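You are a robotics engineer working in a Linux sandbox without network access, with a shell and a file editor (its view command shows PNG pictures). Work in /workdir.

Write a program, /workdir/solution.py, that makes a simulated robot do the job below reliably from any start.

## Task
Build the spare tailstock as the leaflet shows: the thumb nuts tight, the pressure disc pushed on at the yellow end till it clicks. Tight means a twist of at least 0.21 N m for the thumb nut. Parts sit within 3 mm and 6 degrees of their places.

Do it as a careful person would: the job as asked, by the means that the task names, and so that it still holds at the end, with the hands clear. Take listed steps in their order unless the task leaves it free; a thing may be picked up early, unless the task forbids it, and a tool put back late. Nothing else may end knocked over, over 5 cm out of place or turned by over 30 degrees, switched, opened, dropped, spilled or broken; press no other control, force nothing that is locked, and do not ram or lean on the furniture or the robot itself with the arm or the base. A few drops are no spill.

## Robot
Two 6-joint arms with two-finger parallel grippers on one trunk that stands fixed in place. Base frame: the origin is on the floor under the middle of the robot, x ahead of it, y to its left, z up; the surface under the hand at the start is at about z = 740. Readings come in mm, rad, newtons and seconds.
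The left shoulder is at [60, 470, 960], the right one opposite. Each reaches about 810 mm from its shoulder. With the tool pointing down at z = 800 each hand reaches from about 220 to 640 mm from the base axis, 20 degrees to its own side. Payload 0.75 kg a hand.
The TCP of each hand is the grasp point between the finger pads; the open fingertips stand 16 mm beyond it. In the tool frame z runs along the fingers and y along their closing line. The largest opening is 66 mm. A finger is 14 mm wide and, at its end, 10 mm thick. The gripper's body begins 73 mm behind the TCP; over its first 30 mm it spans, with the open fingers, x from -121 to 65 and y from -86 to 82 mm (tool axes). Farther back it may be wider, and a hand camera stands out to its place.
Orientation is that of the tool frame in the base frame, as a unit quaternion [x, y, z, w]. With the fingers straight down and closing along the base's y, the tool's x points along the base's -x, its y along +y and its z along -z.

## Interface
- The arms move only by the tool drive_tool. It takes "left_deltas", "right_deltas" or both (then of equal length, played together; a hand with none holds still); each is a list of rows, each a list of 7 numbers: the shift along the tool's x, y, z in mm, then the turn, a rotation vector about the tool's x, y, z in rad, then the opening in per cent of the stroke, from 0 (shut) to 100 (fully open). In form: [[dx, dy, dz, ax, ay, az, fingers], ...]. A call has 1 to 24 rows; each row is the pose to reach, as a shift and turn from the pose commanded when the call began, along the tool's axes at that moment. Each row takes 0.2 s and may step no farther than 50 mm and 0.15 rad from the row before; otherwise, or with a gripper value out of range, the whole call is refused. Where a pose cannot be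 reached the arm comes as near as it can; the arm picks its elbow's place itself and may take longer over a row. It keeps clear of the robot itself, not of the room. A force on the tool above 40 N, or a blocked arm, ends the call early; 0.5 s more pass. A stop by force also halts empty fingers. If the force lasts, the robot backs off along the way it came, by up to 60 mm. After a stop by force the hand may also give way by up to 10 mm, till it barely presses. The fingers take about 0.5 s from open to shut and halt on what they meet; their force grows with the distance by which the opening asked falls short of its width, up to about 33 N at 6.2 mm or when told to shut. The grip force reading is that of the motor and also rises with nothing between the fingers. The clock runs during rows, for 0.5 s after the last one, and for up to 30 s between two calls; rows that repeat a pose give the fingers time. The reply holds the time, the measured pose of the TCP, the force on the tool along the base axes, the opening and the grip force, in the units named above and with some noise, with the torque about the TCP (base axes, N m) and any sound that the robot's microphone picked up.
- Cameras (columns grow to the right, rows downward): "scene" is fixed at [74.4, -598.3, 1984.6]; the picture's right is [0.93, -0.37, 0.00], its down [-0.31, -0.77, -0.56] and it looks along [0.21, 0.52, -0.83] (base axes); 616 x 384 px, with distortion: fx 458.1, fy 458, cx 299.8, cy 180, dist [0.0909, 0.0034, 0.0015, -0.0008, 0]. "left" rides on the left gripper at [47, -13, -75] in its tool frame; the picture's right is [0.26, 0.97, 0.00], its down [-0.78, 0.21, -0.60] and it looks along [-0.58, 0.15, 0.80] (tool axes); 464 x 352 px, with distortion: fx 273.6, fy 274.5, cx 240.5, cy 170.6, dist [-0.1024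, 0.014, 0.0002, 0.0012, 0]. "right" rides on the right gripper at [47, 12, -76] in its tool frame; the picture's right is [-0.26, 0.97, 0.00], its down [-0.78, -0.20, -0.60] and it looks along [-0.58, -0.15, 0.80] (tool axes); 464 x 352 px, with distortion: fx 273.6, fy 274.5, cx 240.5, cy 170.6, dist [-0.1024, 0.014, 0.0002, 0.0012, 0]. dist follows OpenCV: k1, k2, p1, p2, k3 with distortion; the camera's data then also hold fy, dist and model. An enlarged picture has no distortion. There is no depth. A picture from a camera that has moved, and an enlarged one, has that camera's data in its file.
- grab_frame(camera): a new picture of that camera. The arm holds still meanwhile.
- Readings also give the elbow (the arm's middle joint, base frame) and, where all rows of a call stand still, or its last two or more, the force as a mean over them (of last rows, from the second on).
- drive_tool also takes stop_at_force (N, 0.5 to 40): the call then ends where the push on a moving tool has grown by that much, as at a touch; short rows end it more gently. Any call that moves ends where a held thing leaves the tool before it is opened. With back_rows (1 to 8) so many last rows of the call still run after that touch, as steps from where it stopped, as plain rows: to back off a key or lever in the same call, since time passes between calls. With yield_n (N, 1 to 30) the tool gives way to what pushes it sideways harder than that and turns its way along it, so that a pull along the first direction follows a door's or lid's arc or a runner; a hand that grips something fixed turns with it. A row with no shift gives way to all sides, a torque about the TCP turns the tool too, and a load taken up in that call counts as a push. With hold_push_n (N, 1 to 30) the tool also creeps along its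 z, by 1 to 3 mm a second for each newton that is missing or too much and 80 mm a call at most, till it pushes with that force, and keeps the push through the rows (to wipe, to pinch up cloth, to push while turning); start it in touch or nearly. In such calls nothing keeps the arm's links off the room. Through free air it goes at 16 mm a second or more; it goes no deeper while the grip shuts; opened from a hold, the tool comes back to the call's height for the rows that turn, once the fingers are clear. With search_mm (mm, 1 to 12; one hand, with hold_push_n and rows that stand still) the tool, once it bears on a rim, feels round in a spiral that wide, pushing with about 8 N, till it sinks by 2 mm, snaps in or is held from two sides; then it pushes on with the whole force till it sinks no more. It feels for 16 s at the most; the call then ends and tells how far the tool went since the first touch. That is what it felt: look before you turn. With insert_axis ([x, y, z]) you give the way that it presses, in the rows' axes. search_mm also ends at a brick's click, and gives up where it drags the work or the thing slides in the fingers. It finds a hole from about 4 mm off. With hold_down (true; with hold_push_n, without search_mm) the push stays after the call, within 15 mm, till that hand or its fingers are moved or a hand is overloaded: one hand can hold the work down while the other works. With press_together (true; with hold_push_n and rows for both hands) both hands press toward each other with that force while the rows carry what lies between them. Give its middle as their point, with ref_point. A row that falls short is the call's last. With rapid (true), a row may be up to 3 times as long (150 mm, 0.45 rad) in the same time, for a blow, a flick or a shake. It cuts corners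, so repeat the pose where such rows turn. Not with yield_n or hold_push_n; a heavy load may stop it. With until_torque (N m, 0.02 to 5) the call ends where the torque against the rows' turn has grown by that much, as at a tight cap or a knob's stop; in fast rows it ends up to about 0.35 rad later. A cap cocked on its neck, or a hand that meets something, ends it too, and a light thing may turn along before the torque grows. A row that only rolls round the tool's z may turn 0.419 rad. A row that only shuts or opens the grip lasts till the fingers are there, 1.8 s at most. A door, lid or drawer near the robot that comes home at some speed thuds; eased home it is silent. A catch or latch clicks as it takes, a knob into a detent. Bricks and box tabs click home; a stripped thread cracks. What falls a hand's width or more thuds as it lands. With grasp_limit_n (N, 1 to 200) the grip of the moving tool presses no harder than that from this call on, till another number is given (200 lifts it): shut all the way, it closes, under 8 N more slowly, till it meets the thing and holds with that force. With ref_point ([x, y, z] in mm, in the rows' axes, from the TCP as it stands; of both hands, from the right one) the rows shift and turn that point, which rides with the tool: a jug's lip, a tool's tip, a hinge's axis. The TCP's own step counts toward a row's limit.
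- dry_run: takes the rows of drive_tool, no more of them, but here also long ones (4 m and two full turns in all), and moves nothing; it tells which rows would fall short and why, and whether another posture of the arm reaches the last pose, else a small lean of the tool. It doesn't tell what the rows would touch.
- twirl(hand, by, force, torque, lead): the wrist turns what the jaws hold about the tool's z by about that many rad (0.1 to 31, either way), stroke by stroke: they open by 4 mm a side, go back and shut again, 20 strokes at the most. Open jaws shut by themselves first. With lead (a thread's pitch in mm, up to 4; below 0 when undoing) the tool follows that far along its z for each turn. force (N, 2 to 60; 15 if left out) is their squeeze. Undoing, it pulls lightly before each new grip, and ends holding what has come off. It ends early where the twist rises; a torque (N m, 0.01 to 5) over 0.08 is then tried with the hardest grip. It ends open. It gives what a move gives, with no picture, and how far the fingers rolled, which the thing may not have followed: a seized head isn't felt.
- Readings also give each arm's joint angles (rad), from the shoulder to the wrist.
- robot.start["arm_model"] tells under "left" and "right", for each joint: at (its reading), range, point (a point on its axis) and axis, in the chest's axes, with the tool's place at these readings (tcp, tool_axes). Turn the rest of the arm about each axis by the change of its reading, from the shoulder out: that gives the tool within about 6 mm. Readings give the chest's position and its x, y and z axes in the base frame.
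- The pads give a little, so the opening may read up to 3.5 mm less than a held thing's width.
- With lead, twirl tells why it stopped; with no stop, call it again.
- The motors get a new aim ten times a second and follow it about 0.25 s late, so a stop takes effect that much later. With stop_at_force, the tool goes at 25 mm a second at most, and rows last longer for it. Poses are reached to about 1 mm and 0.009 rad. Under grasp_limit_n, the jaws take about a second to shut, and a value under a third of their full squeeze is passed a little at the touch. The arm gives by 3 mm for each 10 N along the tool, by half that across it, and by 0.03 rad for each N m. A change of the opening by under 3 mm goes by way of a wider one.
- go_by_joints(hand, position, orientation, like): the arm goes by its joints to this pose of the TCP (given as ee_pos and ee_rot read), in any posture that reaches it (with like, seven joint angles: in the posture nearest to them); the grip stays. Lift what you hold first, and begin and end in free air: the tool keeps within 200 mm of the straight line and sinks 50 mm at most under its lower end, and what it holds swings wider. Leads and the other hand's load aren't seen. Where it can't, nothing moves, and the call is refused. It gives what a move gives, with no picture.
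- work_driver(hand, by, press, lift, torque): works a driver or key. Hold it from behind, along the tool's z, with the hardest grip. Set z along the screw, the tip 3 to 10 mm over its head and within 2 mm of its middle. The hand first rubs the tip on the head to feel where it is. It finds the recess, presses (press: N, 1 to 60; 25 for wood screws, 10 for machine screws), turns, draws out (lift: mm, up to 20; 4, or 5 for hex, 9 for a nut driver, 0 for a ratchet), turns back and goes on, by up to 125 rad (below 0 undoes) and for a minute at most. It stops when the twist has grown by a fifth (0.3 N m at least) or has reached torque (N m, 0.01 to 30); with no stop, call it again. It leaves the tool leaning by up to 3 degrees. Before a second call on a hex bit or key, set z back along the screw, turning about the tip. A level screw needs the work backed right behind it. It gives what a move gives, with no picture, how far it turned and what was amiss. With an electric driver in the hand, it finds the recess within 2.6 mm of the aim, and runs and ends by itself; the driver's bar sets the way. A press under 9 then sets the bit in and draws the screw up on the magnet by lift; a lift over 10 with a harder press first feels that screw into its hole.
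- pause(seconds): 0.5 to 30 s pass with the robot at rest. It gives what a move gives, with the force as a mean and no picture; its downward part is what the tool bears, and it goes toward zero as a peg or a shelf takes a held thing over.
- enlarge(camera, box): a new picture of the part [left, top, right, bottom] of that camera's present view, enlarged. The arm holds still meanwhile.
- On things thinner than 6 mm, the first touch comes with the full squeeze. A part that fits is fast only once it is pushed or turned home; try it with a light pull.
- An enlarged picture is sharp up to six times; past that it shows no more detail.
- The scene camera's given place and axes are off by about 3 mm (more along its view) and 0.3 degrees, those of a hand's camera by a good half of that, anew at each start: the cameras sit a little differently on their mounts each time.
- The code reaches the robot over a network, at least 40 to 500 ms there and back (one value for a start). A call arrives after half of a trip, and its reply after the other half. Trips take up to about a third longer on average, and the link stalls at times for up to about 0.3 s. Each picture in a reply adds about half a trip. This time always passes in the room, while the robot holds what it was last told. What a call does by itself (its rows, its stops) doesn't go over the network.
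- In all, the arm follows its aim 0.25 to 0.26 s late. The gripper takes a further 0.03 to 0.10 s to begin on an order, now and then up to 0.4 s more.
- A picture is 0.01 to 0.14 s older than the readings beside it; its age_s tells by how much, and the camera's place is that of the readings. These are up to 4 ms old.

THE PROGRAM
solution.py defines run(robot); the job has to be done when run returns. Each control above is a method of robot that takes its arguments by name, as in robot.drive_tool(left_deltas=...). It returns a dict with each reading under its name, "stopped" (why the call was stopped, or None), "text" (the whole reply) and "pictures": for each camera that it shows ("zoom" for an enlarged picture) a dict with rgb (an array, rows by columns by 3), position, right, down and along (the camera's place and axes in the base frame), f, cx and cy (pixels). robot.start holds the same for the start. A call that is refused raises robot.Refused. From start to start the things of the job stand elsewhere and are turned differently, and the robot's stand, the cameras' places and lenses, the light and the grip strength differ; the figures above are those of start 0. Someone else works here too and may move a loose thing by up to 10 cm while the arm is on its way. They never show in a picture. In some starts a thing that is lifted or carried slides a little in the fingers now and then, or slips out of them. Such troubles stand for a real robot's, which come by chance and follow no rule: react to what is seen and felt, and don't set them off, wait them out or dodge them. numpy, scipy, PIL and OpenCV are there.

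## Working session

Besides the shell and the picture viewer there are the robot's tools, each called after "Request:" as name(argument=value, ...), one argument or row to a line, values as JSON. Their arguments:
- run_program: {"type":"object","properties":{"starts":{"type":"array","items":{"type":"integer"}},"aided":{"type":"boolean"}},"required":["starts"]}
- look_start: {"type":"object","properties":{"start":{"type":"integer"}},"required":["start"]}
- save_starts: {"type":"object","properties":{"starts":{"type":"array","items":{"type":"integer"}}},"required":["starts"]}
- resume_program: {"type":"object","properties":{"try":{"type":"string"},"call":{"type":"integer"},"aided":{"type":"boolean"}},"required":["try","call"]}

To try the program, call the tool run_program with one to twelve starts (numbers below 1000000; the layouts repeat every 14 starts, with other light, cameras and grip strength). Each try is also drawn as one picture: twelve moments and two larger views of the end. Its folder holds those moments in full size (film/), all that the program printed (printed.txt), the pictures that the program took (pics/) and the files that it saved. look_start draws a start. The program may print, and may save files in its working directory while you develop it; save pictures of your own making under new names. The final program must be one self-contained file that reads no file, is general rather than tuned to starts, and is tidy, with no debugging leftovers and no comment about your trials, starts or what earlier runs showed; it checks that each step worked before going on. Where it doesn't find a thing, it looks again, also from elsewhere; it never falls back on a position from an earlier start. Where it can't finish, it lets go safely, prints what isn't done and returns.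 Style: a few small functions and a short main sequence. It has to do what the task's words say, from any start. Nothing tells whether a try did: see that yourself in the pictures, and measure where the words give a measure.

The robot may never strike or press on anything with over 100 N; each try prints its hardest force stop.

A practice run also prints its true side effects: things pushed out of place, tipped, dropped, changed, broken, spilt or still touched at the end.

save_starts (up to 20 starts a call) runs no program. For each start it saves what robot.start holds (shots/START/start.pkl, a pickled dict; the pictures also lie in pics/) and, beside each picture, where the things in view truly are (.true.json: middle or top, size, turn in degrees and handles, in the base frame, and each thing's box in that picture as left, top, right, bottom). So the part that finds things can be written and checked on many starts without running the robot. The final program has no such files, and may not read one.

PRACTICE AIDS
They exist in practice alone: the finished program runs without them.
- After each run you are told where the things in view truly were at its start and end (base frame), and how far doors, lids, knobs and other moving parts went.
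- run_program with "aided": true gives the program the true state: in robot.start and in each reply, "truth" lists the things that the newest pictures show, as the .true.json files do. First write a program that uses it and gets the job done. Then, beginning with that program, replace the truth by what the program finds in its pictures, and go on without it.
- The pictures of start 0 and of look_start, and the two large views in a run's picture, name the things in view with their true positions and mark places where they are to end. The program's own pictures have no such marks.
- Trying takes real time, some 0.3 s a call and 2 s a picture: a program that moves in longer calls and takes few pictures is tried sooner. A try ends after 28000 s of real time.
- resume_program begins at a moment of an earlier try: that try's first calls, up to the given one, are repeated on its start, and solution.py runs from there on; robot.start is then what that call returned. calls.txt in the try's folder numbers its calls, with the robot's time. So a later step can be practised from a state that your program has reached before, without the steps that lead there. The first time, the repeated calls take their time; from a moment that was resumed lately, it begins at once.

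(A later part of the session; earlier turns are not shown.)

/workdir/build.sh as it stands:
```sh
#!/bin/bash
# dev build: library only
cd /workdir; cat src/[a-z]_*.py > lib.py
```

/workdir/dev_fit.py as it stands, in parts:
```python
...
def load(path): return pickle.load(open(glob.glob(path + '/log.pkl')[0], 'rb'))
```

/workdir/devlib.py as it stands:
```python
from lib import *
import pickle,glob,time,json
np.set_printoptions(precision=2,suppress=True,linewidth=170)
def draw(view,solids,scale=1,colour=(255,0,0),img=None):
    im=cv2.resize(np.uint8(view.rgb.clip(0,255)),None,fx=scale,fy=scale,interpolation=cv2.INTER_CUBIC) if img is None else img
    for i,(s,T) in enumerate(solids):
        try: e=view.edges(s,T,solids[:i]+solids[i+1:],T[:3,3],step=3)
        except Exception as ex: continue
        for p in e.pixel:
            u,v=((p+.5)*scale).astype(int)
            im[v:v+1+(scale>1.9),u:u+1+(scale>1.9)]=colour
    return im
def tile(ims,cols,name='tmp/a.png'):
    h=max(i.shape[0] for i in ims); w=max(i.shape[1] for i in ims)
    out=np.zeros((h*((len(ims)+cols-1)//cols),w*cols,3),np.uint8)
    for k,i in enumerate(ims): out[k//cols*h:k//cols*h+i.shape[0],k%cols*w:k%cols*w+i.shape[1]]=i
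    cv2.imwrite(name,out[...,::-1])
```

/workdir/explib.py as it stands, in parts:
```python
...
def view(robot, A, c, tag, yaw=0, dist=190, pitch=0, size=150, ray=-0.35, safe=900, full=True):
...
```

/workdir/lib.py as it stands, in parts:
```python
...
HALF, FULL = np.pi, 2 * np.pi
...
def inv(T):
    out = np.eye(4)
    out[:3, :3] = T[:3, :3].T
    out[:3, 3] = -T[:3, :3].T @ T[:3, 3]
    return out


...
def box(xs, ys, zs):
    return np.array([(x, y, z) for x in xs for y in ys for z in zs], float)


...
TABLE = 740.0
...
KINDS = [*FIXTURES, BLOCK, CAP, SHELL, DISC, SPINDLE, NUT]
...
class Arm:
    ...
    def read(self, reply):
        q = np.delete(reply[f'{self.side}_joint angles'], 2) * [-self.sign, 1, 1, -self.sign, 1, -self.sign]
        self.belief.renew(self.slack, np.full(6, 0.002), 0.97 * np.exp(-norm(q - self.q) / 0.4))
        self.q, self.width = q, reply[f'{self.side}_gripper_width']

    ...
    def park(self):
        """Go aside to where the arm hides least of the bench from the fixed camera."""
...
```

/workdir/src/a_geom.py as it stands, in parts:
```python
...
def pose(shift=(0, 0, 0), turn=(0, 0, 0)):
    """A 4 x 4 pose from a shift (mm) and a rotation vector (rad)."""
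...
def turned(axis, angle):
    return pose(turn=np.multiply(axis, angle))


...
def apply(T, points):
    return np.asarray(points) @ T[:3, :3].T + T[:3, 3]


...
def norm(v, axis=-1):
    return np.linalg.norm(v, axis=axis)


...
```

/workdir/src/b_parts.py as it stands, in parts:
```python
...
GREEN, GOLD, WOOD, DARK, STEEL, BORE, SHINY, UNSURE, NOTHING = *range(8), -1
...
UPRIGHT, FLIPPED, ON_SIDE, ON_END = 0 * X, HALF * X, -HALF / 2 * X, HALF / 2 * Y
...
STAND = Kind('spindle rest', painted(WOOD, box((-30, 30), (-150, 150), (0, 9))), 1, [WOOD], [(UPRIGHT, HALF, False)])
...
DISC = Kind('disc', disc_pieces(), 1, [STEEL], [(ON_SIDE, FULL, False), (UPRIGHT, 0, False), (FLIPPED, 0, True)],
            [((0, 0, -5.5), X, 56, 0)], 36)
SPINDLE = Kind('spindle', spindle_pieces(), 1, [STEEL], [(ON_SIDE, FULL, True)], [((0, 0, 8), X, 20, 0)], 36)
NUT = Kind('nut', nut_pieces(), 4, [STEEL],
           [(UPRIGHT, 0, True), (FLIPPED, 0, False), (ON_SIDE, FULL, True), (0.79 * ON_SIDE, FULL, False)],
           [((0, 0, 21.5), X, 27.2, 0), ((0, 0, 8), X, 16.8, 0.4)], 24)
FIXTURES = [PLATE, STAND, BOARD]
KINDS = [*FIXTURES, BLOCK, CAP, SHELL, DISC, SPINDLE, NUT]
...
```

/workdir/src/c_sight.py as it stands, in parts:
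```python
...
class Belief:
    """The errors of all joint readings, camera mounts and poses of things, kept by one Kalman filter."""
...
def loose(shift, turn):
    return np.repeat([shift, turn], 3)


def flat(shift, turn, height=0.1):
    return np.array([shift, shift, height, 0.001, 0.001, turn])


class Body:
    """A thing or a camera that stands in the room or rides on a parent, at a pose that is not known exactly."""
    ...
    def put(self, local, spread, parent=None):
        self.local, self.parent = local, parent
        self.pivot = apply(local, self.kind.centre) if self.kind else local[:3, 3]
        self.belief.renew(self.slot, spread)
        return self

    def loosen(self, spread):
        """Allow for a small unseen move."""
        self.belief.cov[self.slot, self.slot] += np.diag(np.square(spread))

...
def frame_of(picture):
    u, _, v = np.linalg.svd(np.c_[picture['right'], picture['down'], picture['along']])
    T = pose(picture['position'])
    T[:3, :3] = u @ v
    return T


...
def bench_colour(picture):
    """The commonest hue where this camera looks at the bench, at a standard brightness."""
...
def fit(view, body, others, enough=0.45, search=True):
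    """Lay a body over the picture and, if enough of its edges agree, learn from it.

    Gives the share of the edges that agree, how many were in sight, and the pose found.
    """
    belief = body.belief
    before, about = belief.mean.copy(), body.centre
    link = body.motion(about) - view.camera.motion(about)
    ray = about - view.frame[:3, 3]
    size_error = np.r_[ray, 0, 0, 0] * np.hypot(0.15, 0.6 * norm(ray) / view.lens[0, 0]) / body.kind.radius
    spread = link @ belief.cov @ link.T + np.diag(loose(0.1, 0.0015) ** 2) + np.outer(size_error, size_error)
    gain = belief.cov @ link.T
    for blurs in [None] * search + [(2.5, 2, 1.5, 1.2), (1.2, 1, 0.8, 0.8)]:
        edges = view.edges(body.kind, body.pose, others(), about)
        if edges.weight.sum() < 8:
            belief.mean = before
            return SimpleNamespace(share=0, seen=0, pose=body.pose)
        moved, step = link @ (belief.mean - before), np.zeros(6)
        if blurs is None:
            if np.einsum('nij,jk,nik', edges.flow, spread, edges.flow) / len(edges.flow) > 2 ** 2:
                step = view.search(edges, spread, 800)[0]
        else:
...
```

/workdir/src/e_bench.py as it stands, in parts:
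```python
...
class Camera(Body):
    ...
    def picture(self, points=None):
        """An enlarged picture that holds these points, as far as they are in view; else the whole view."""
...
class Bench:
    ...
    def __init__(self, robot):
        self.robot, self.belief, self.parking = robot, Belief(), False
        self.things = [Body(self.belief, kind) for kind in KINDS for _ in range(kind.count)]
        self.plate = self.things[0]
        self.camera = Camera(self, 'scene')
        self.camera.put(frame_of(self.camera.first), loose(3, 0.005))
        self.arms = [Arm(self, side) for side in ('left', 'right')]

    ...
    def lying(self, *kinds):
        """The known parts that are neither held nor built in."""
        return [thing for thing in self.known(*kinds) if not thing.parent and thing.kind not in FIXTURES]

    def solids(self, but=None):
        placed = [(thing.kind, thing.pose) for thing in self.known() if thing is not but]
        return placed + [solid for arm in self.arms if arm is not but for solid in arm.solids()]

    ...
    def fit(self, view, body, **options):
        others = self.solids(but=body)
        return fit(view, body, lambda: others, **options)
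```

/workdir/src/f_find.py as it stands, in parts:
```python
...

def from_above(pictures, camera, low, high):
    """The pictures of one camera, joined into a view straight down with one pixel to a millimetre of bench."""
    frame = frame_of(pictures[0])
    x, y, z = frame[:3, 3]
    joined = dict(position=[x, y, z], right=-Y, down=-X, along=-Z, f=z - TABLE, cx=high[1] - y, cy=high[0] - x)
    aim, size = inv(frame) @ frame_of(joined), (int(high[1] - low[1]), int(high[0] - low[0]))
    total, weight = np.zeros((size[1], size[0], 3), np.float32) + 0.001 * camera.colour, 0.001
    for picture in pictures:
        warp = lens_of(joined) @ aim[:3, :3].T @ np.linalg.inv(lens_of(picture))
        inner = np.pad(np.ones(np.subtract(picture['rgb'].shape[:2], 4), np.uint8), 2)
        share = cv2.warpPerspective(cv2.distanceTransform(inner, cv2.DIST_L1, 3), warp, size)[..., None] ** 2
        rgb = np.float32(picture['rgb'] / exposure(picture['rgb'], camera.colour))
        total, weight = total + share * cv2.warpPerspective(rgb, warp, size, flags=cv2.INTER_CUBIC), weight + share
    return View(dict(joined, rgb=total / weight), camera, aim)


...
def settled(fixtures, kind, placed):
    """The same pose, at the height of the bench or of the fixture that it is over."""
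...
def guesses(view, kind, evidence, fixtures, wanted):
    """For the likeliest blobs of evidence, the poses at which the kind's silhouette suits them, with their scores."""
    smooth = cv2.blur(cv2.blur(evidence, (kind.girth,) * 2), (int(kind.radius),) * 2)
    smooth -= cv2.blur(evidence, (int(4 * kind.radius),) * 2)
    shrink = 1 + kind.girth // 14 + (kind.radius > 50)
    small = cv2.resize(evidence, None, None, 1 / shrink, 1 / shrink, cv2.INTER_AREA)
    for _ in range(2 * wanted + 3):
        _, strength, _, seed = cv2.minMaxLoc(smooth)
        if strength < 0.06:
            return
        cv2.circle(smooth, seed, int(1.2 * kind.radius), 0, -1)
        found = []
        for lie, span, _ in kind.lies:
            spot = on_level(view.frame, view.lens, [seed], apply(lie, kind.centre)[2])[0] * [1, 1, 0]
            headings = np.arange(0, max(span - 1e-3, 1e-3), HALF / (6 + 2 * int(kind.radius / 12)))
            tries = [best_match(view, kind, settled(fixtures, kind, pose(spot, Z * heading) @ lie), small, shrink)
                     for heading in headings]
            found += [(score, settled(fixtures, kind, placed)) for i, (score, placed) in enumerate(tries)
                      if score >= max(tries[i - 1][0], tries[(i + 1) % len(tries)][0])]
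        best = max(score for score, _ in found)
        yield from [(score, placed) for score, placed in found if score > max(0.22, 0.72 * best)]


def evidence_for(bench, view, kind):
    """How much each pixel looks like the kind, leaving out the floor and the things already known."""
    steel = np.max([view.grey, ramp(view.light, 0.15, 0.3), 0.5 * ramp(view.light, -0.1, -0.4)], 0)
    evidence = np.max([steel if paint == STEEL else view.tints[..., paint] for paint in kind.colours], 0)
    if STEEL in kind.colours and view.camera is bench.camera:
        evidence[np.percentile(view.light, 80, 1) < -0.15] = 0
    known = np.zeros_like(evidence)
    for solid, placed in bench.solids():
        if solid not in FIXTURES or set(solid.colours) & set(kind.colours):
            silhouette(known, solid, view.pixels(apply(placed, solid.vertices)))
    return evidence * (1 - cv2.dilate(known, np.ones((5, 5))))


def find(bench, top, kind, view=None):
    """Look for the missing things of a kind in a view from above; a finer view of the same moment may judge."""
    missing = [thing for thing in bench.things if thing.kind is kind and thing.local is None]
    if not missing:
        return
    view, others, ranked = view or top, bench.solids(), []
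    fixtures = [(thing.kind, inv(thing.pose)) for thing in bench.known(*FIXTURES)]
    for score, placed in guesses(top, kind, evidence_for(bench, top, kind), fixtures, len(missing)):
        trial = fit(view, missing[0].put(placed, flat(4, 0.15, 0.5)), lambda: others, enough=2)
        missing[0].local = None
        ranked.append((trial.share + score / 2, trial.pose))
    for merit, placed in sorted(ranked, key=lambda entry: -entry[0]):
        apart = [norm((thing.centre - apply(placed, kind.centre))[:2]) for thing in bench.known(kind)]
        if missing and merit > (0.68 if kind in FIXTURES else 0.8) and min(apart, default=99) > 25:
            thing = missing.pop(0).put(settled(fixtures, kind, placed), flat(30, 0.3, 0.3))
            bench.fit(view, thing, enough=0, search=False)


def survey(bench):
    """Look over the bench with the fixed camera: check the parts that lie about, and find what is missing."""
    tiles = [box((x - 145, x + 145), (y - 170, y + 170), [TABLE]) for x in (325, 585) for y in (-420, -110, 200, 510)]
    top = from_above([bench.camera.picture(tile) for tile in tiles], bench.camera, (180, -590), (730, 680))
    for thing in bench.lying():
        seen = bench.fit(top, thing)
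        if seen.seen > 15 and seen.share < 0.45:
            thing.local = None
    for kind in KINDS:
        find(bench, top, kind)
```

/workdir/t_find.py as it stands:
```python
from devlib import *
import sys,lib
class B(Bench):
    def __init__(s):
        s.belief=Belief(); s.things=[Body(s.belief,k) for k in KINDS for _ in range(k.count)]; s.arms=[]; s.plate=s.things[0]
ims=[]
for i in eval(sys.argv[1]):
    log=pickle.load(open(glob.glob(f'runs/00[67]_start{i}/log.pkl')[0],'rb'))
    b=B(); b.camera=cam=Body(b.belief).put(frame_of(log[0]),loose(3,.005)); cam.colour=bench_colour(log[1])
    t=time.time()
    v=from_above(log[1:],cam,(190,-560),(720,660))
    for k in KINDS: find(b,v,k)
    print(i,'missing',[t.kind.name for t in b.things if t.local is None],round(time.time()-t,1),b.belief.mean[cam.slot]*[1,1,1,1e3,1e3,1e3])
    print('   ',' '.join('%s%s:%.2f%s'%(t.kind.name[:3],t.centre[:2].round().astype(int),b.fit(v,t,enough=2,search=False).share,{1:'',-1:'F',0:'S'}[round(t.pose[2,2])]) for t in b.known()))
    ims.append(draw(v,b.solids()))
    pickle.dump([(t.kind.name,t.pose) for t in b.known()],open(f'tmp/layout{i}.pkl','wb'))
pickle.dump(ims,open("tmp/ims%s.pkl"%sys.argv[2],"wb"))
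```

```bash
cd /workdir; python3 - <<'E'
s=open('src/c_sight.py').read()
s=s.replace('''    size_error = np.r_[ray, 0, 0, 0] * np.hypot(0.15, 0.6 * norm(ray) / view.lens[0, 0]) / body.kind.radius
    spread = link @ belief.cov @ link.T + np.diag(loose(0.1, 0.0015) ** 2) + np.outer(size_error, size_error)
''','''    bias = np.hypot(0.15, 0.6 * norm(ray) / view.lens[0, 0]) / body.kind.radius
    size_error = np.r_[ray * bias, 0, 0, 0]
    spread = link @ belief.cov @ link.T + np.diag(loose(0.12, bias) ** 2) + np.outer(size_error, size_error)
''')
s=s.replace("others(), about)","others, about)")
open('src/c_sight.py','w').write(s)
s=open('src/e_bench.py').read()
s=s.replace("self.camera.put(frame_of(self.camera.first), loose(3, 0.005))","self.camera.put(frame_of(self.camera.first), np.zeros(6))")
s=s.replace('''        others = self.solids(but=body)
        return fit(view, body, lambda: others, **options)''','''        return fit(view, body, self.solids(but=body), **options)''')
open('src/e_bench.py','w').write(s)
s=open('src/f_find.py').read()
s=s.replace("lambda: others","others")
s=s.replace('''            thing = missing.pop(0).put(settled(fixtures, kind, placed), flat(30, 0.3, 0.3))
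            bench.fit(view, thing, enough=0, search=False)
''','''            thing = missing.pop(0).put(settled(fixtures, kind, placed), flat(7, 0.03, 0.3))
            if view.camera is not bench.camera:
                thing.loosen(flat(20, 0.2, 0))
                bench.fit(view, thing, enough=0, search=False)
''')
s=s[:s.index('def survey(')]+'''def survey(bench):
    """With the arms aside, find all that lies on the bench with the fixed camera."""
    for arm in bench.arms:
        arm.park()
    tiles = [box((x - 145, x + 145), (y - 170, y + 170), [TABLE]) for x in (325, 585) for y in (-420, -110, 200, 510)]
    top = from_above([bench.camera.picture(tile) for tile in tiles], bench.camera, (180, -590), (730, 680))
    for thing in bench.lying():
        thing.local = None
    for kind in KINDS:
        find(bench, top, kind)
'''
s=s.replace('''        ranked.append((trial.share + score / 2, trial.pose))
''','''        ranked.append((trial.share + score / 2, trial.pose))
        if DEBUG: print('   ', kind.name, round(trial.share, 2), round(score, 2), apply(placed, kind.centre).round(), apply(trial.pose, kind.centre).round(), placed[2, :3].round(1))
''').replace("def from_above","DEBUG = 0\ndef from_above")
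open('src/f_find.py','w').write(s)
s=open('t_find.py').read()
s=s.replace("loose(3,.005)","loose(0,0)").replace("    for k in KINDS: find(b,v,k)","    for k in KINDS:\n        lib.DEBUG=len(sys.argv)>3 and k.name in sys.argv[3].split(',')\n        find(b,v,k)")
open('t_find.py','w').write(s)
E
export OMP_NUM_THREADS=1 OPENBLAS_NUM_THREADS=1; ./build.sh; python3 t_find.py "[1,6]" 0 nut,disc,shell > tmp/f0.txt & python3 t_find.py "[7,12]" 1 spindle > tmp/f1.txt; wait; cat tmp/f0.txt tmp/f1.txt | grep -v -E "shell 0.[0-4]" | cut -c1-150
```

```text
    shell 0.52 0.81 [309. 215. 750.] [310. 215. 750.] [0. 0. 1.]
    shell 0.81 0.84 [307. 213. 750.] [307. 213. 750.] [0. 0. 1.]
    shell 0.54 0.84 [307. 213. 750.] [307. 215. 750.] [ 0.  0. -1.]
    shell 0.53 0.79 [309. 215. 750.] [308. 213. 750.] [ 0.  0. -1.]
    shell 0.83 0.85 [307.  84. 750.] [307.  83. 750.] [0. 0. 1.]
    shell 0.58 0.79 [307.  82. 750.] [306.  82. 750.] [ 0.  0. -1.]
    shell 0.59 0.82 [307.  84. 750.] [307.  85. 750.] [ 0.  0. -1.]
    shell 0.5 0.8 [ 438. -275.  750.] [ 437. -275.  750.] [0. 0. 1.]
    shell 0.73 0.85 [ 438. -275.  750.] [ 439. -276.  750.] [ 0.  0. -1.]
    shell 0.53 0.84 [ 507. -194.  750.] [ 509. -195.  750.] [0. 0. 1.]
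    shell 0.52 0.77 [ 507. -194.  750.] [ 507. -193.  750.] [0. 0. 1.]
    shell 0.54 0.79 [ 507. -196.  750.] [ 506. -197.  750.] [ 0.  0. -1.]
    shell 0.76 0.85 [ 509. -194.  750.] [ 508. -195.  750.] [ 0.  0. -1.]
    shell 0.53 0.61 [ 431. -272.  750.] [ 437. -275.  750.] [0. 0. 1.]
    shell 0.71 0.6 [ 431. -274.  750.] [ 439. -276.  750.] [ 0.  0. -1.]
    shell 0.69 0.6 [ 436. -264.  750.] [ 439. -276.  751.] [ 0.  0. -1.]
    shell 0.76 0.53 [ 506. -182.  750.] [ 508. -194.  751.] [ 0.  0. -1.]
    shell 0.81 0.39 [321.  79. 750.] [307.  84. 750.] [0. 0. 1.]
    shell 0.51 0.39 [321.  79. 750.] [308.  85. 750.] [ 0.  0. -1.]
    shell 0.53 0.46 [295. 215. 750.] [307. 215. 750.] [ 0.  0. -1.]
    disc 0.32 0.59 [571.  19. 777.] [572.  18. 777.] [ 0. -1.  0.]
    disc 0.32 0.61 [574.  19. 777.] [564.  17. 777.] [ 0. -1.  0.]
    disc 0.52 0.61 [571.  19. 777.] [568.  21. 777.] [ 0. -1.  0.]
    disc 0.4 0.59 [574.  19. 777.] [573.  25. 777.] [ 0. -1.  0.]
    disc 0.31 0.61 [574.  19. 777.] [575.  18. 777.] [ 0. -1.  0.]
    disc 0.33 0.64 [582.   1. 767.] [578.   6. 766.] [0. 0. 1.]
    disc 0.33 0.62 [579.   4. 767.] [575.  11. 766.] [ 0.  0. -1.]
    disc 0.23 0.35 [ 330. -383.  768.] [ 338. -379.  768.] [ 0. -1.  0.]
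    disc 0.24 0.33 [ 333. -383.  768.] [ 335. -378.  768.] [ 0. -1.  0.]
    disc 0.12 0.29 [ 332. -401.  758.] [ 334. -400.  758.] [0. 0. 1.]
    disc 0.27 0.28 [ 332. -401.  758.] [ 334. -396.  757.] [ 0.  0. -1.]
    disc 0.23 0.36 [420. -97. 768.] [416. -94. 768.] [ 0. -1.  0.]
    disc 0.19 0.36 [423. -97. 768.] [420. -95. 768.] [ 0. -1.  0.]
    disc 0.08 0.28 [ 424. -111.  758.] [ 429. -108.  757.] [0. 0. 1.]
    disc 0.23 0.27 [ 424. -111.  758.] [ 427. -114.  758.] [ 0.  0. -1.]
    disc 0.25 0.39 [278. -55. 768.] [282. -56. 768.] [ 0. -1.  0.]
    disc 0.18 0.28 [272. -55. 768.] [268. -56. 768.] [ 0. -1.  0.]
    disc 0.23 0.38 [281. -58. 768.] [277. -55. 768.] [ 0. -1.  0.]
    disc 0.22 0.3 [276. -69. 758.] [269. -70. 758.] [0. 0. 1.]
    disc 0.26 0.29 [276. -69. 758.] [281. -74. 758.] [ 0.  0. -1.]
    disc 0.21 0.24 [ 334. -181.  777.] [ 339. -180.  777.] [ 0. -1.  0.]
    disc 0.23 0.26 [ 349. -181.  777.] [ 353. -174.  777.] [ 0. -1.  0.]
    disc 0.22 0.28 [ 334. -181.  777.] [ 334. -181.  777.] [ 0. -1.  0.]
    disc 0.2 0.27 [ 352. -181.  777.] [ 357. -182.  777.] [ 0. -1.  0.]
    disc 0.17 0.24 [ 337. -181.  777.] [ 343. -186.  777.] [ 0. -1.  0.]
    disc 0.22 0.28 [ 337. -196.  767.] [ 340. -196.  767.] [0. 0. 1.]
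    disc 0.18 0.24 [ 337. -196.  767.] [ 344. -202.  767.] [ 0.  0. -1.]
    nut 0.8 0.5 [ 430. -122.  754.] [ 429. -118.  753.] [0. 0. 1.]
    nut 0.51 0.5 [ 433. -136.  754.] [ 434. -137.  754.] [ 0.  0. -1.]
    nut 0.6 0.53 [ 433. -132.  754.] [ 435. -134.  754.] [ 0. -1.  0.]
    nut 0.59 0.53 [ 434. -132.  754.] [ 432. -128.  754.] [ 0. -1.  0.]
    nut 0.61 0.54 [ 426. -122.  754.] [ 427. -116.  754.] [ 0. -1.  0.]
    nut 0.66 0.57 [ 432. -130.  752.] [ 433. -130.  752.] [ 0.  -0.9  0.3]
    nut 0.52 0.53 [ 434. -134.  752.] [ 432. -129.  752.] [ 0.  -0.9  0.3]
    nut 0.62 0.53 [ 427. -123.  752.] [ 428. -121.  752.] [ 0.  -0.9  0.3]
    nut 0.76 0.43 [ 338. -414.  754.] [ 337. -406.  753.] [0. 0. 1.]
    nut 0.55 0.48 [ 340. -430.  754.] [ 340. -429.  754.] [ 0.  0. -1.]
    nut 0.63 0.51 [ 339. -422.  754.] [ 337. -415.  753.] [ 0. -1.  0.]
    nut 0.52 0.51 [ 340. -422.  754.] [ 338. -420.  754.] [ 0. -1.  0.]
    nut 0.46 0.5 [ 334. -413.  754.] [ 331. -408.  754.] [ 0. -1.  0.]
    nut 0.53 0.47 [ 338. -422.  754.] [ 338. -423.  754.] [ 0. -1.  0.]
    nut 0.67 0.55 [ 341. -420.  752.] [ 339. -418.  752.] [ 0.  -0.9  0.3]
    nut 0.52 0.5 [ 342. -426.  752.] [ 340. -420.  752.] [ 0.  -0.9  0.3]
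    nut 0.61 0.48 [ 335. -415.  752.] [ 334. -410.  752.] [ 0.  -0.9  0.3]
    nut 0.58 0.51 [ 338. -426.  752.] [ 338. -423.  752.] [ 0.  -0.9  0.3]
    nut 0.83 0.52 [283. -80. 754.] [283. -77. 753.] [0. 0. 1.]
    nut 0.53 0.54 [285. -96. 754.] [285. -95. 754.] [ 0.  0. -1.]
    nut 0.69 0.55 [286. -91. 754.] [286. -93. 754.] [ 0. -1.  0.]
    nut 0.69 0.56 [285. -91. 754.] [285. -86. 754.] [ 0. -1.  0.]
    nut 0.61 0.57 [279. -81. 754.] [279. -84. 754.] [ 0. -1.  0.]
    nut 0.63 0.58 [284. -91. 752.] [283. -90. 752.] [ 0.  -0.9  0.3]
    nut 0.57 0.57 [286. -94. 752.] [286. -95. 752.] [ 0.  -0.9  0.3]
    nut 0.65 0.55 [280. -83. 752.] [281. -80. 752.] [ 0.  -0.9  0.3]
    nut 0.56 0.55 [282. -94. 752.] [283. -95. 752.] [ 0.  -0.9  0.3]
    nut 0.53 0.47 [ 352. -208.  763.] [ 353. -210.  763.] [ 0.  0. -1.]
    nut 0.56 0.5 [ 350. -207.  763.] [ 350. -207.  763.] [ 0. -1.  0.]
    nut 0.55 0.48 [ 353. -207.  763.] [ 353. -202.  763.] [ 0. -1.  0.]
    nut 0.56 0.41 [ 349. -207.  763.] [ 349. -205.  763.] [ 0. -1.  0.]
    nut 0.6 0.42 [ 351. -207.  763.] [ 353. -206.  763.] [ 0. -1.  0.]
    nut 0.66 0.49 [ 351. -209.  761.] [ 352. -207.  761.] [ 0.  -0.9  0.3]
    nut 0.52 0.51 [ 352. -209.  761.] [ 354. -209.  761.] [ 0.  -0.9  0.3]
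    nut 0.44 0.43 [ 351. -209.  761.] [ 353. -204.  761.] [ 0.  -0.9  0.3]
    nut 0.3 0.24 [ 591. -353.  754.] [ 589. -355.  754.] [ 0. -1.  0.]
    nut 0.26 0.25 [ 597. -350.  754.] [ 603. -341.  753.] [ 0. -1.  0.]
    nut 0.32 0.26 [ 596. -350.  754.] [ 594. -355.  754.] [ 0. -1.  0.]
    nut 0.32 0.25 [ 584. -346.  754.] [ 584. -345.  754.] [ 0. -1.  0.]
    nut 0.38 0.23 [ 593. -353.  754.] [ 591. -355.  754.] [ 0. -1.  0.]
    nut 0.38 0.26 [ 590. -352.  752.] [ 588. -353.  752.] [ 0.  -0.9  0.3]
    nut 0.35 0.27 [ 595. -355.  752.] [ 591. -360.  753.] [ 0.  -0.9  0.3]
    nut 0.29 0.27 [ 585. -347.  752.] [ 584. -349.  752.] [ 0.  -0.9  0.3]
    nut 0.8 0.3 [ 336. -393.  754.] [ 337. -404.  754.] [0. 0. 1.]
    nut 0.64 0.24 [ 332. -393.  754.] [ 334. -395.  754.] [ 0.  0. -1.]
    nut 0.49 0.26 [ 335. -384.  754.] [ 335. -390.  754.] [ 0. -1.  0.]
    nut 0.55 0.25 [ 333. -389.  754.] [ 332. -396.  754.] [ 0. -1.  0.]
    nut 0.39 0.26 [ 330. -384.  754.] [ 328. -383.  754.] [ 0. -1.  0.]
    nut 0.51 0.26 [ 336. -385.  752.] [ 336. -389.  753.] [ 0.  -0.9  0.3]
    nut 0.76 0.27 [ 334. -395.  752.] [ 337. -405.  753.] [ 0.  -0.9  0.3]
    nut 0.54 0.27 [ 328. -385.  752.] [ 330. -389.  753.] [ 0.  -0.9  0.3]
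    nut 0.81 0.41 [ 427. -111.  754.] [ 428. -118.  754.] [0. 0. 1.]
    nut 0.65 0.3 [ 425. -111.  754.] [ 428. -116.  754.] [ 0.  0. -1.]
    nut 0.44 0.31 [ 429. -111.  754.] [ 431. -110.  754.] [ 0. -1.  0.]
    nut 0.57 0.36 [ 426. -111.  754.] [ 427. -111.  754.] [ 0. -1.  0.]
    nut 0.63 0.41 [ 427. -113.  752.] [ 430. -119.  753.] [ 0.  -0.9  0.3]
    nut 0.42 0.26 [580.  57. 763.] [574.  48. 763.] [ 0.  0. -1.]
    nut 0.2 0.27 [580.  58. 763.] [576.  58. 763.] [ 0. -1.  0.]
    nut 0.18 0.26 [580.  63. 763.] [575.  67. 763.] [ 0. -1.  0.]
    nut 0.21 0.27 [573.  61. 763.] [566.  57. 763.] [ 0. -1.  0.]
    nut 0.32 0.25 [581.  58. 761.] [580.  52. 762.] [ 0.  -0.9  0.3]
    nut 0.04 0.27 [580.  62. 761.] [582.  64. 761.] [ 0.  -0.9  0.3]
    nut 0.26 0.31 [575.  58. 761.] [587.  61. 761.] [ 0.  -0.9  0.3]
    nut 0.82 0.35 [282. -70. 754.] [283. -77. 754.] [0. 0. 1.]
    nut 0.59 0.29 [284. -70. 754.] [284. -71. 754.] [ 0. -1.  0.]
    nut 0.56 0.28 [284. -70. 754.] [281. -70. 754.] [ 0. -1.  0.]
    nut 0.61 0.35 [280. -70. 754.] [280. -66. 754.] [ 0. -1.  0.]
    nut 0.6 0.37 [280. -71. 752.] [281. -77. 753.] [ 0.  -0.9  0.3]
    nut 0.47 0.23 [535.  29. 754.] [548.  25. 754.] [ 0. -1.  0.]
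    nut 0.4 0.24 [537.  34. 754.] [530.  32. 754.] [ 0. -1.  0.]
    nut 0.33 0.25 [537.  32. 752.] [540.  37. 752.] [ 0.  -0.9  0.3]
1 missing [] 15.4 [0. 0. 0. 0. 0. 0.]
    pla[439  90]:0.81 spi[574 151]:0.81 nut[ 350 -163]:0.77 blo[554 485]:0.85 blo[399 330]:0.82 cap[ 595 -391]:0.78 cap[ 577 -121]:0.68 she[307  83]:0
    shell 0.74 0.79 [408. -89. 750.] [408. -90. 750.] [ 0.  0. -1.]
    shell 0.72 0.85 [ 586. -183.  750.] [ 586. -184.  750.] [ 0.  0. -1.]
    shell 0.52 0.82 [ 588. -189.  750.] [ 586. -190.  750.] [ 0.  0. -1.]
    shell 0.76 0.83 [424. 353. 750.] [424. 353. 750.] [0. 0. 1.]
    shell 0.53 0.76 [422. 355. 750.] [424. 353. 750.] [ 0.  0. -1.]
    shell 0.75 0.58 [ 584. -171.  750.] [ 586. -184.  751.] [ 0.  0. -1.]
    shell 0.7 0.67 [404. -84. 750.] [408. -90. 751.] [ 0.  0. -1.]
    shell 0.71 0.63 [405. -79. 750.] [408. -90. 751.] [ 0.  0. -1.]
    disc 0.29 0.56 [557.  22. 777.] [561.  24. 777.] [ 0. -1.  0.]
    disc 0.43 0.56 [557.  22. 777.] [550.  32. 777.] [ 0. -1.  0.]
    disc 0.37 0.57 [554.  22. 777.] [552.  30. 777.] [ 0. -1.  0.]
    disc 0.37 0.57 [554.  22. 777.] [552.  28. 777.] [ 0. -1.  0.]
    disc 0.35 0.66 [562.   5. 758.] [562.   3. 758.] [0. 0. 1.]
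    disc 0.23 0.63 [562.   8. 767.] [558.  14. 766.] [ 0.  0. -1.]
    disc 0.26 0.31 [ 288. -275.  768.] [ 285. -274.  768.] [ 0. -1.  0.]
    disc 0.16 0.31 [ 291. -275.  768.] [ 292. -272.  768.] [ 0. -1.  0.]
    disc 0.09 0.26 [ 289. -293.  758.] [ 295. -290.  757.] [0. 0. 1.]
    disc 0.21 0.25 [ 292. -293.  758.] [ 288. -292.  757.] [ 0.  0. -1.]
    disc 0.27 0.37 [242.  32. 768.] [245.  28. 768.] [ 0. -1.  0.]
    disc 0.35 0.36 [248.  29. 768.] [251.  26. 768.] [ 0. -1.  0.]
    disc 0.1 0.27 [248.  22. 758.] [250.  21. 758.] [0. 0. 1.]
    disc 0.2 0.27 [245.  25. 758.] [249.  21. 758.] [ 0.  0. -1.]
    disc 0.22 0.22 [ 293. -133.  777.] [ 294. -130.  777.] [ 0. -1.  0.]
    disc 0.17 0.24 [ 293. -133.  777.] [ 296. -133.  777.] [ 0. -1.  0.]
    disc 0.14 0.25 [ 308. -133.  777.] [ 307. -129.  777.] [ 0. -1.  0.]
    disc 0.21 0.23 [ 291. -149.  767.] [ 292. -147.  766.] [0. 0. 1.]
    nut 0.78 0.37 [ 292. -305.  754.] [ 292. -296.  753.] [0. 0. 1.]
    nut 0.49 0.44 [ 293. -321.  754.] [ 292. -321.  754.] [ 0.  0. -1.]
    nut 0.44 0.47 [ 293. -309.  754.] [ 294. -311.  754.] [ 0. -1.  0.]
    nut 0.46 0.46 [ 293. -314.  754.] [ 291. -317.  754.] [ 0. -1.  0.]
    nut 0.5 0.44 [ 297. -305.  754.] [ 298. -299.  754.] [ 0. -1.  0.]
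    nut 0.46 0.45 [ 288. -305.  754.] [ 289. -305.  754.] [ 0. -1.  0.]
    nut 0.42 0.44 [ 292. -314.  754.] [ 292. -313.  754.] [ 0. -1.  0.]
    nut 0.58 0.5 [ 292. -312.  752.] [ 291. -310.  752.] [ 0.  -0.9  0.3]
    nut 0.51 0.45 [ 295. -315.  752.] [ 294. -313.  752.] [ 0.  -0.9  0.3]
    nut 0.43 0.45 [ 291. -316.  752.] [ 292. -313.  752.] [ 0.  -0.9  0.3]
    nut 0.81 0.4 [ 216. -120.  754.] [ 218. -114.  753.] [0. 0. 1.]
    nut 0.58 0.46 [ 216. -136.  754.] [ 217. -136.  754.] [ 0.  0. -1.]
    nut 0.58 0.5 [ 218. -126.  754.] [ 220. -134.  754.] [ 0. -1.  0.]
    nut 0.57 0.48 [ 216. -131.  754.] [ 217. -132.  754.] [ 0. -1.  0.]
    nut 0.55 0.46 [ 221. -120.  754.] [ 222. -122.  754.] [ 0. -1.  0.]
    nut 0.61 0.5 [ 213. -119.  754.] [ 213. -119.  754.] [ 0. -1.  0.]
    nut 0.58 0.47 [ 214. -130.  754.] [ 214. -133.  754.] [ 0. -1.  0.]
    nut 0.46 0.52 [ 218. -127.  752.] [ 221. -126.  752.] [ 0.  -0.9  0.3]
    nut 0.48 0.49 [ 217. -133.  752.] [ 216. -135.  752.] [ 0.  -0.9  0.3]
    nut 0.54 0.47 [ 220. -121.  752.] [ 216. -127.  753.] [ 0.  -0.9  0.3]
    nut 0.58 0.5 [ 214. -133.  752.] [ 217. -126.  752.] [ 0.  -0.9  0.3]
    nut 0.71 0.52 [ 212. -125.  752.] [ 214. -127.  752.] [ 0.  -0.9  0.3]
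    nut 0.57 0.46 [ 304. -161.  763.] [ 304. -162.  763.] [ 0.  0. -1.]
    nut 0.43 0.44 [ 304. -161.  763.] [ 304. -163.  763.] [ 0. -1.  0.]
    nut 0.52 0.44 [ 304. -161.  763.] [ 303. -155.  763.] [ 0. -1.  0.]
    nut 0.33 0.37 [ 303. -161.  763.] [ 304. -165.  763.] [ 0. -1.  0.]
    nut 0.28 0.4 [ 303. -161.  763.] [ 293. -158.  763.] [ 0. -1.  0.]
    nut 0.68 0.45 [ 303. -162.  761.] [ 305. -159.  761.] [ 0.  -0.9  0.3]
    nut 0.43 0.44 [ 306. -162.  761.] [ 306. -162.  761.] [ 0.  -0.9  0.3]
    nut 0.4 0.42 [ 302. -162.  761.] [ 303. -157.  761.] [ 0.  -0.9  0.3]
    nut 0.66 0.42 [246.  10. 754.] [246.  14. 753.] [0. 0. 1.]
    nut 0.71 0.46 [246.   4. 754.] [246.   3. 754.] [ 0.  0. -1.]
    nut 0.72 0.47 [245.   0. 754.] [247.   8. 754.] [ 0. -1.  0.]
    nut 0.79 0.49 [248.  10. 754.] [247.  10. 754.] [ 0. -1.  0.]
    nut 0.68 0.49 [243.  10. 754.] [244.  11. 754.] [ 0. -1.  0.]
    nut 0.69 0.49 [246.  -1. 752.] [247.   8. 752.] [ 0.  -0.9  0.3]
    nut 0.76 0.48 [248.   7. 752.] [246.   7. 752.] [ 0.  -0.9  0.3]
    nut 0.71 0.47 [243.   4. 752.] [246.   4. 752.] [ 0.  -0.9  0.3]
    nut 0.52 0.42 [576. -10. 754.] [576.  -5. 753.] [0. 0. 1.]
    nut 0.44 0.43 [564. -17. 754.] [570. -15. 754.] [ 0.  0. -1.]
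    nut 0.57 0.54 [578. -11. 754.] [578. -10. 754.] [ 0. -1.  0.]
    nut 0.38 0.44 [563. -17. 754.] [553. -10. 753.] [ 0. -1.  0.]
    nut 0.58 0.57 [575. -17. 754.] [574. -20. 754.] [ 0. -1.  0.]
    nut 0.51 0.47 [577. -19. 752.] [578. -14. 752.] [ 0.  -0.9  0.3]
    nut 0.5 0.53 [579. -13. 752.] [576. -13. 752.] [ 0.  -0.9  0.3]
    nut 0.58 0.45 [580. -11. 752.] [578.  -9. 752.] [ 0.  -0.9  0.3]
    nut 0.46 0.43 [564. -20. 752.] [567. -14. 752.] [ 0.  -0.9  0.3]
    nut 0.56 0.51 [556. -13. 754.] [550.  -6. 753.] [ 0.  0. -1.]
    nut 0.51 0.52 [557. -12. 754.] [552.  -7. 754.] [ 0. -1.  0.]
    nut 0.5 0.4 [557.  -1. 754.] [564.   7. 754.] [ 0. -1.  0.]
    nut 0.56 0.53 [555. -10. 754.] [551.  -6. 754.] [ 0. -1.  0.]
    nut 0.5 0.44 [555. -10. 752.] [552. -11. 752.] [ 0.  -0.9  0.3]
    nut 0.52 0.45 [557.  -6. 752.] [554.  -7. 752.] [ 0.  -0.9  0.3]
    nut 0.64 0.54 [554.  -8. 752.] [547.  -3. 752.] [ 0.  -0.9  0.3]
    nut 0.51 0.24 [ 634. -529.  752.] [ 630. -536.  753.] [ 0.  -0.9  0.3]
    nut 0 0.23 [ 635. -527.  752.] [ 635. -527.  752.] [ 0.  -0.9  0.3]
    nut 0.43 0.44 [575.  -8. 754.] [575.  -2. 753.] [0. 0. 1.]
    nut 0.57 0.53 [578. -11. 754.] [579. -11. 754.] [ 0. -1.  0.]
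    nut 0.44 0.5 [576. -13. 754.] [574. -14. 754.] [ 0. -1.  0.]
    nut 0.51 0.42 [578. -15. 752.] [580.  -9. 752.] [ 0.  -0.9  0.3]
    nut 0.55 0.53 [578. -15. 752.] [578. -13. 752.] [ 0.  -0.9  0.3]
    nut 0.49 0.44 [580. -12. 752.] [576.  -9. 752.] [ 0.  -0.9  0.3]
    nut 0.46 0.43 [571. -11. 752.] [572.  -8. 752.] [ 0.  -0.9  0.3]
    nut 0.65 0.43 [246.  11. 754.] [246.  14. 753.] [0. 0. 1.]
    nut 0.7 0.43 [246.   6. 754.] [247.   4. 754.] [ 0.  0. -1.]
    nut 0.71 0.4 [246.   7. 754.] [248.  10. 754.] [ 0. -1.  0.]
    nut 0.78 0.49 [248.  11. 754.] [247.  10. 754.] [ 0. -1.  0.]
    nut 0.65 0.49 [243.  11. 754.] [243.  12. 754.] [ 0. -1.  0.]
    nut 0.75 0.4 [244.   7. 754.] [245.   9. 754.] [ 0. -1.  0.]
    nut 0.75 0.37 [247.   5. 752.] [250.  10. 752.] [ 0.  -0.9  0.3]
    nut 0.58 0.48 [248.   6. 752.] [247.   7. 752.] [ 0.  -0.9  0.3]
    nut 0.7 0.47 [243.   7. 752.] [243.  12. 752.] [ 0.  -0.9  0.3]
    nut 0.34 0.22 [ 438. -125.  754.] [ 438. -129.  754.] [ 0. -1.  0.]
    nut 0.3 0.23 [ 441. -122.  754.] [ 437. -122.  754.] [ 0. -1.  0.]
    nut 0.33 0.24 [ 437. -124.  754.] [ 434. -120.  754.] [ 0. -1.  0.]
    nut 0.43 0.24 [ 436. -125.  752.] [ 436. -123.  752.] [ 0.  -0.9  0.3]
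    nut 0.33 0.22 [ 441. -122.  752.] [ 447. -120.  752.] [ 0.  -0.9  0.3]
    nut 0.32 0.25 [ 439. -130.  752.] [ 433. -123.  752.] [ 0.  -0.9  0.3]
    nut 0.26 0.25 [ 437. -128.  752.] [ 440. -131.  753.] [ 0.  -0.9  0.3]
    nut 0.79 0.26 [ 292. -284.  754.] [ 292. -294.  754.] [0. 0. 1.]
    nut 0.54 0.26 [ 294. -279.  754.] [ 295. -283.  754.] [ 0. -1.  0.]
    nut 0.49 0.25 [ 292. -275.  754.] [ 281. -273.  754.] [ 0. -1.  0.]
    nut 0.53 0.24 [ 293. -277.  754.] [ 293. -277.  754.] [ 0. -1.  0.]
    nut 0.58 0.25 [ 289. -279.  754.] [ 291. -279.  754.] [ 0. -1.  0.]
    nut 0.47 0.26 [ 288. -276.  754.] [ 285. -275.  754.] [ 0. -1.  0.]
    nut 0.49 0.27 [ 294. -278.  752.] [ 296. -281.  753.] [ 0.  -0.9  0.3]
    nut 0.42 0.25 [ 294. -276.  752.] [ 292. -278.  752.] [ 0.  -0.9  0.3]
    nut 0.49 0.28 [ 290. -286.  752.] [ 290. -287.  752.] [ 0.  -0.9  0.3]
    nut 0.59 0.27 [ 287. -278.  752.] [ 287. -282.  753.] [ 0.  -0.9  0.3]
6 missing ['shell', 'disc'] 14.6 [0. 0. 0. 0. 0. 0.]
    pla[390 155]:0.80 spi[564 157]:0.75 nut[ 302 -163]:0.68 blo[333 553]:0.81 blo[293 352]:0.82 cap[ 437 -157]:0.75 cap[376  15]:0.69 she[424 353]:0.7
    spindle 0.23 0.39 [197. 320. 755.] [201. 324. 755.] [ 0. -1.  0.]
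    spindle 0.33 0.39 [197. 311. 755.] [197. 314. 755.] [ 0. -1.  0.]
    spindle 0.13 0.27 [ 197. -215.  755.] [ 199. -216.  755.] [ 0. -1.  0.]
    spindle 0.1 0.23 [ 215. -215.  755.] [ 218. -216.  755.] [ 0. -1.  0.]
    spindle 0.13 0.25 [ 197. -215.  755.] [ 194. -208.  755.] [ 0. -1.  0.]
    spindle 0.11 0.23 [ 215. -224.  755.] [ 212. -224.  755.] [ 0. -1.  0.]
    spindle 0.1 0.23 [ 206. -230.  755.] [ 201. -228.  755.] [ 0. -1.  0.]
    spindle 0.29 0.36 [197. 347. 755.] [204. 348. 755.] [ 0. -1.  0.]
    spindle 0.3 0.28 [215. 347. 755.] [207. 352. 755.] [ 0. -1.  0.]
    spindle 0.22 0.38 [197. 350. 755.] [202. 350. 755.] [ 0. -1.  0.]
    spindle 0.2 0.36 [197. 492. 755.] [194. 491. 755.] [ 0. -1.  0.]
    spindle 0.16 0.38 [197. 495. 755.] [193. 490. 755.] [ 0. -1.  0.]
    spindle 0.11 0.37 [197. -98. 755.] [194. -98. 755.] [ 0. -1.  0.]
    spindle 0.11 0.38 [197. -95. 755.] [194. -96. 755.] [ 0. -1.  0.]
7 missing ['spindle'] 13.7 [0. 0. 0. 0. 0. 0.]
    pla[446 204]:0.83 spi[628 197]:0.78 nut[341 -74]:0.83 blo[329 507]:0.83 blo[313 282]:0.83 cap[520  37]:0.71 cap[ 636 -225]:0.70 she[567 407]:0.83 
    spindle 0.25 0.37 [197. 330. 755.] [195. 330. 755.] [ 0. -1.  0.]
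    spindle 0.31 0.3 [215. 342. 755.] [221. 339. 755.] [ 0. -1.  0.]
    spindle 0.25 0.38 [197. 333. 755.] [196. 340. 755.] [ 0. -1.  0.]
    spindle 0.35 0.31 [218. 342. 755.] [226. 340. 755.] [ 0. -1.  0.]
    spindle 0.22 0.34 [197. 367. 755.] [204. 366. 755.] [ 0. -1.  0.]
    spindle 0.32 0.33 [221. 373. 755.] [229. 372. 755.] [ 0. -1.  0.]
    spindle 0.18 0.36 [197. 376. 755.] [201. 376. 755.] [ 0. -1.  0.]
    spindle 0.09 0.33 [198. 503. 755.] [202. 499. 755.] [ 0. -1.  0.]
    spindle 0.1 0.34 [198. 506. 755.] [207. 508. 755.] [ 0. -1.  0.]
    spindle 0.15 0.23 [ 198. -204.  755.] [ 192. -206.  755.] [ 0. -1.  0.]
    spindle 0.2 0.28 [ 231. -204.  755.] [ 234. -205.  755.] [ 0. -1.  0.]
    spindle 0.15 0.28 [ 228. -210.  755.] [ 223. -210.  755.] [ 0. -1.  0.]
    spindle 0.16 0.37 [198. 122. 755.] [198. 122. 755.] [ 0. -1.  0.]
    spindle 0.17 0.38 [198. 128. 755.] [197. 127. 755.] [ 0. -1.  0.]
12 missing ['spindle'] 14.1 [0. 0. 0. 0. 0. 0.]
    pla[445 145]:0.83 spi[612 148]:0.72 nut[ 340 -133]:0.65 blo[442 347]:0.81 blo[435 557]:0.63 cap[ 615 -159]:0.70 cap[472 -37]:0.67 she[310 165]:0.7
```

```bash
cd /workdir; python3 - <<'E'
s=open('src/f_find.py').read()
s=s.replace("evidence[np.percentile(view.light, 80, 1) < -0.15] = 0","floor = (np.median(view.light, 1) < -0.2) & (np.arange(len(evidence)) > len(evidence) - 120)\n        evidence[np.maximum.accumulate(floor)] = 0")
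s=s.replace("if score > max(0.22, 0.72 * best)]","if score > max(0.2, best * (0.5 if kind is NUT else 0.75))]")
s=s.replace("flat(4, 0.15, 0.5)","flat(5, 0.15, 0.5)")
s=s.replace('''    for _ in range(2 * wanted + 3):''','''    for (fixture, back), turn in product(fixtures, (0, HALF)):
        if fixture is STAND and kind in ON_STAND:
            yield 0.45, inv(back) @ turned(Z, turn) @ pose(ON_STAND[kind], ON_SIDE)
    for _ in range(2 * wanted + 2):''')
open('src/f_find.py','w').write(s)
s=open('src/b_parts.py').read()
s=s.replace("FIXTURES = [","ON_STAND = {SPINDLE: (0, 44, 33), DISC: (0, -117, 37)}\nFIXTURES = [")
open('src/b_parts.py','w').write(s)
E
./build.sh; cat > t.py <<'E'
from devlib import *
ims=[]
for i,c in ((6,(300,460)),(6,(424,353)),(2,(342,197)),(8,(506,-198))):
    log=pickle.load(open(glob.glob(f'runs/00[67]_start{i}/log.pkl')[0],'rb'))
    cam=Body(Belief()).put(frame_of(log[0]),loose(3,.005)); cam.colour=bench_colour(log[1]); print(cam.colour)
    v=from_above(log[1:],cam,np.array(c)-50,np.array(c)+50)
    ims.append(np.uint8(v.rgb.clip(0,255))); ims.append(np.uint8(255*np.dstack([v.tints[...,GOLD],v.tints[...,WOOD],v.grey])))
tile([cv2.resize(i,None,fx=3,fy=3,interpolation=0) for i in ims],4)
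E
python3 t.py
```

```text
[137.74 140.   126.68]
[137.74 140.   126.68]
[144.45 140.   122.33]
[153.21 140.   113.38]
```

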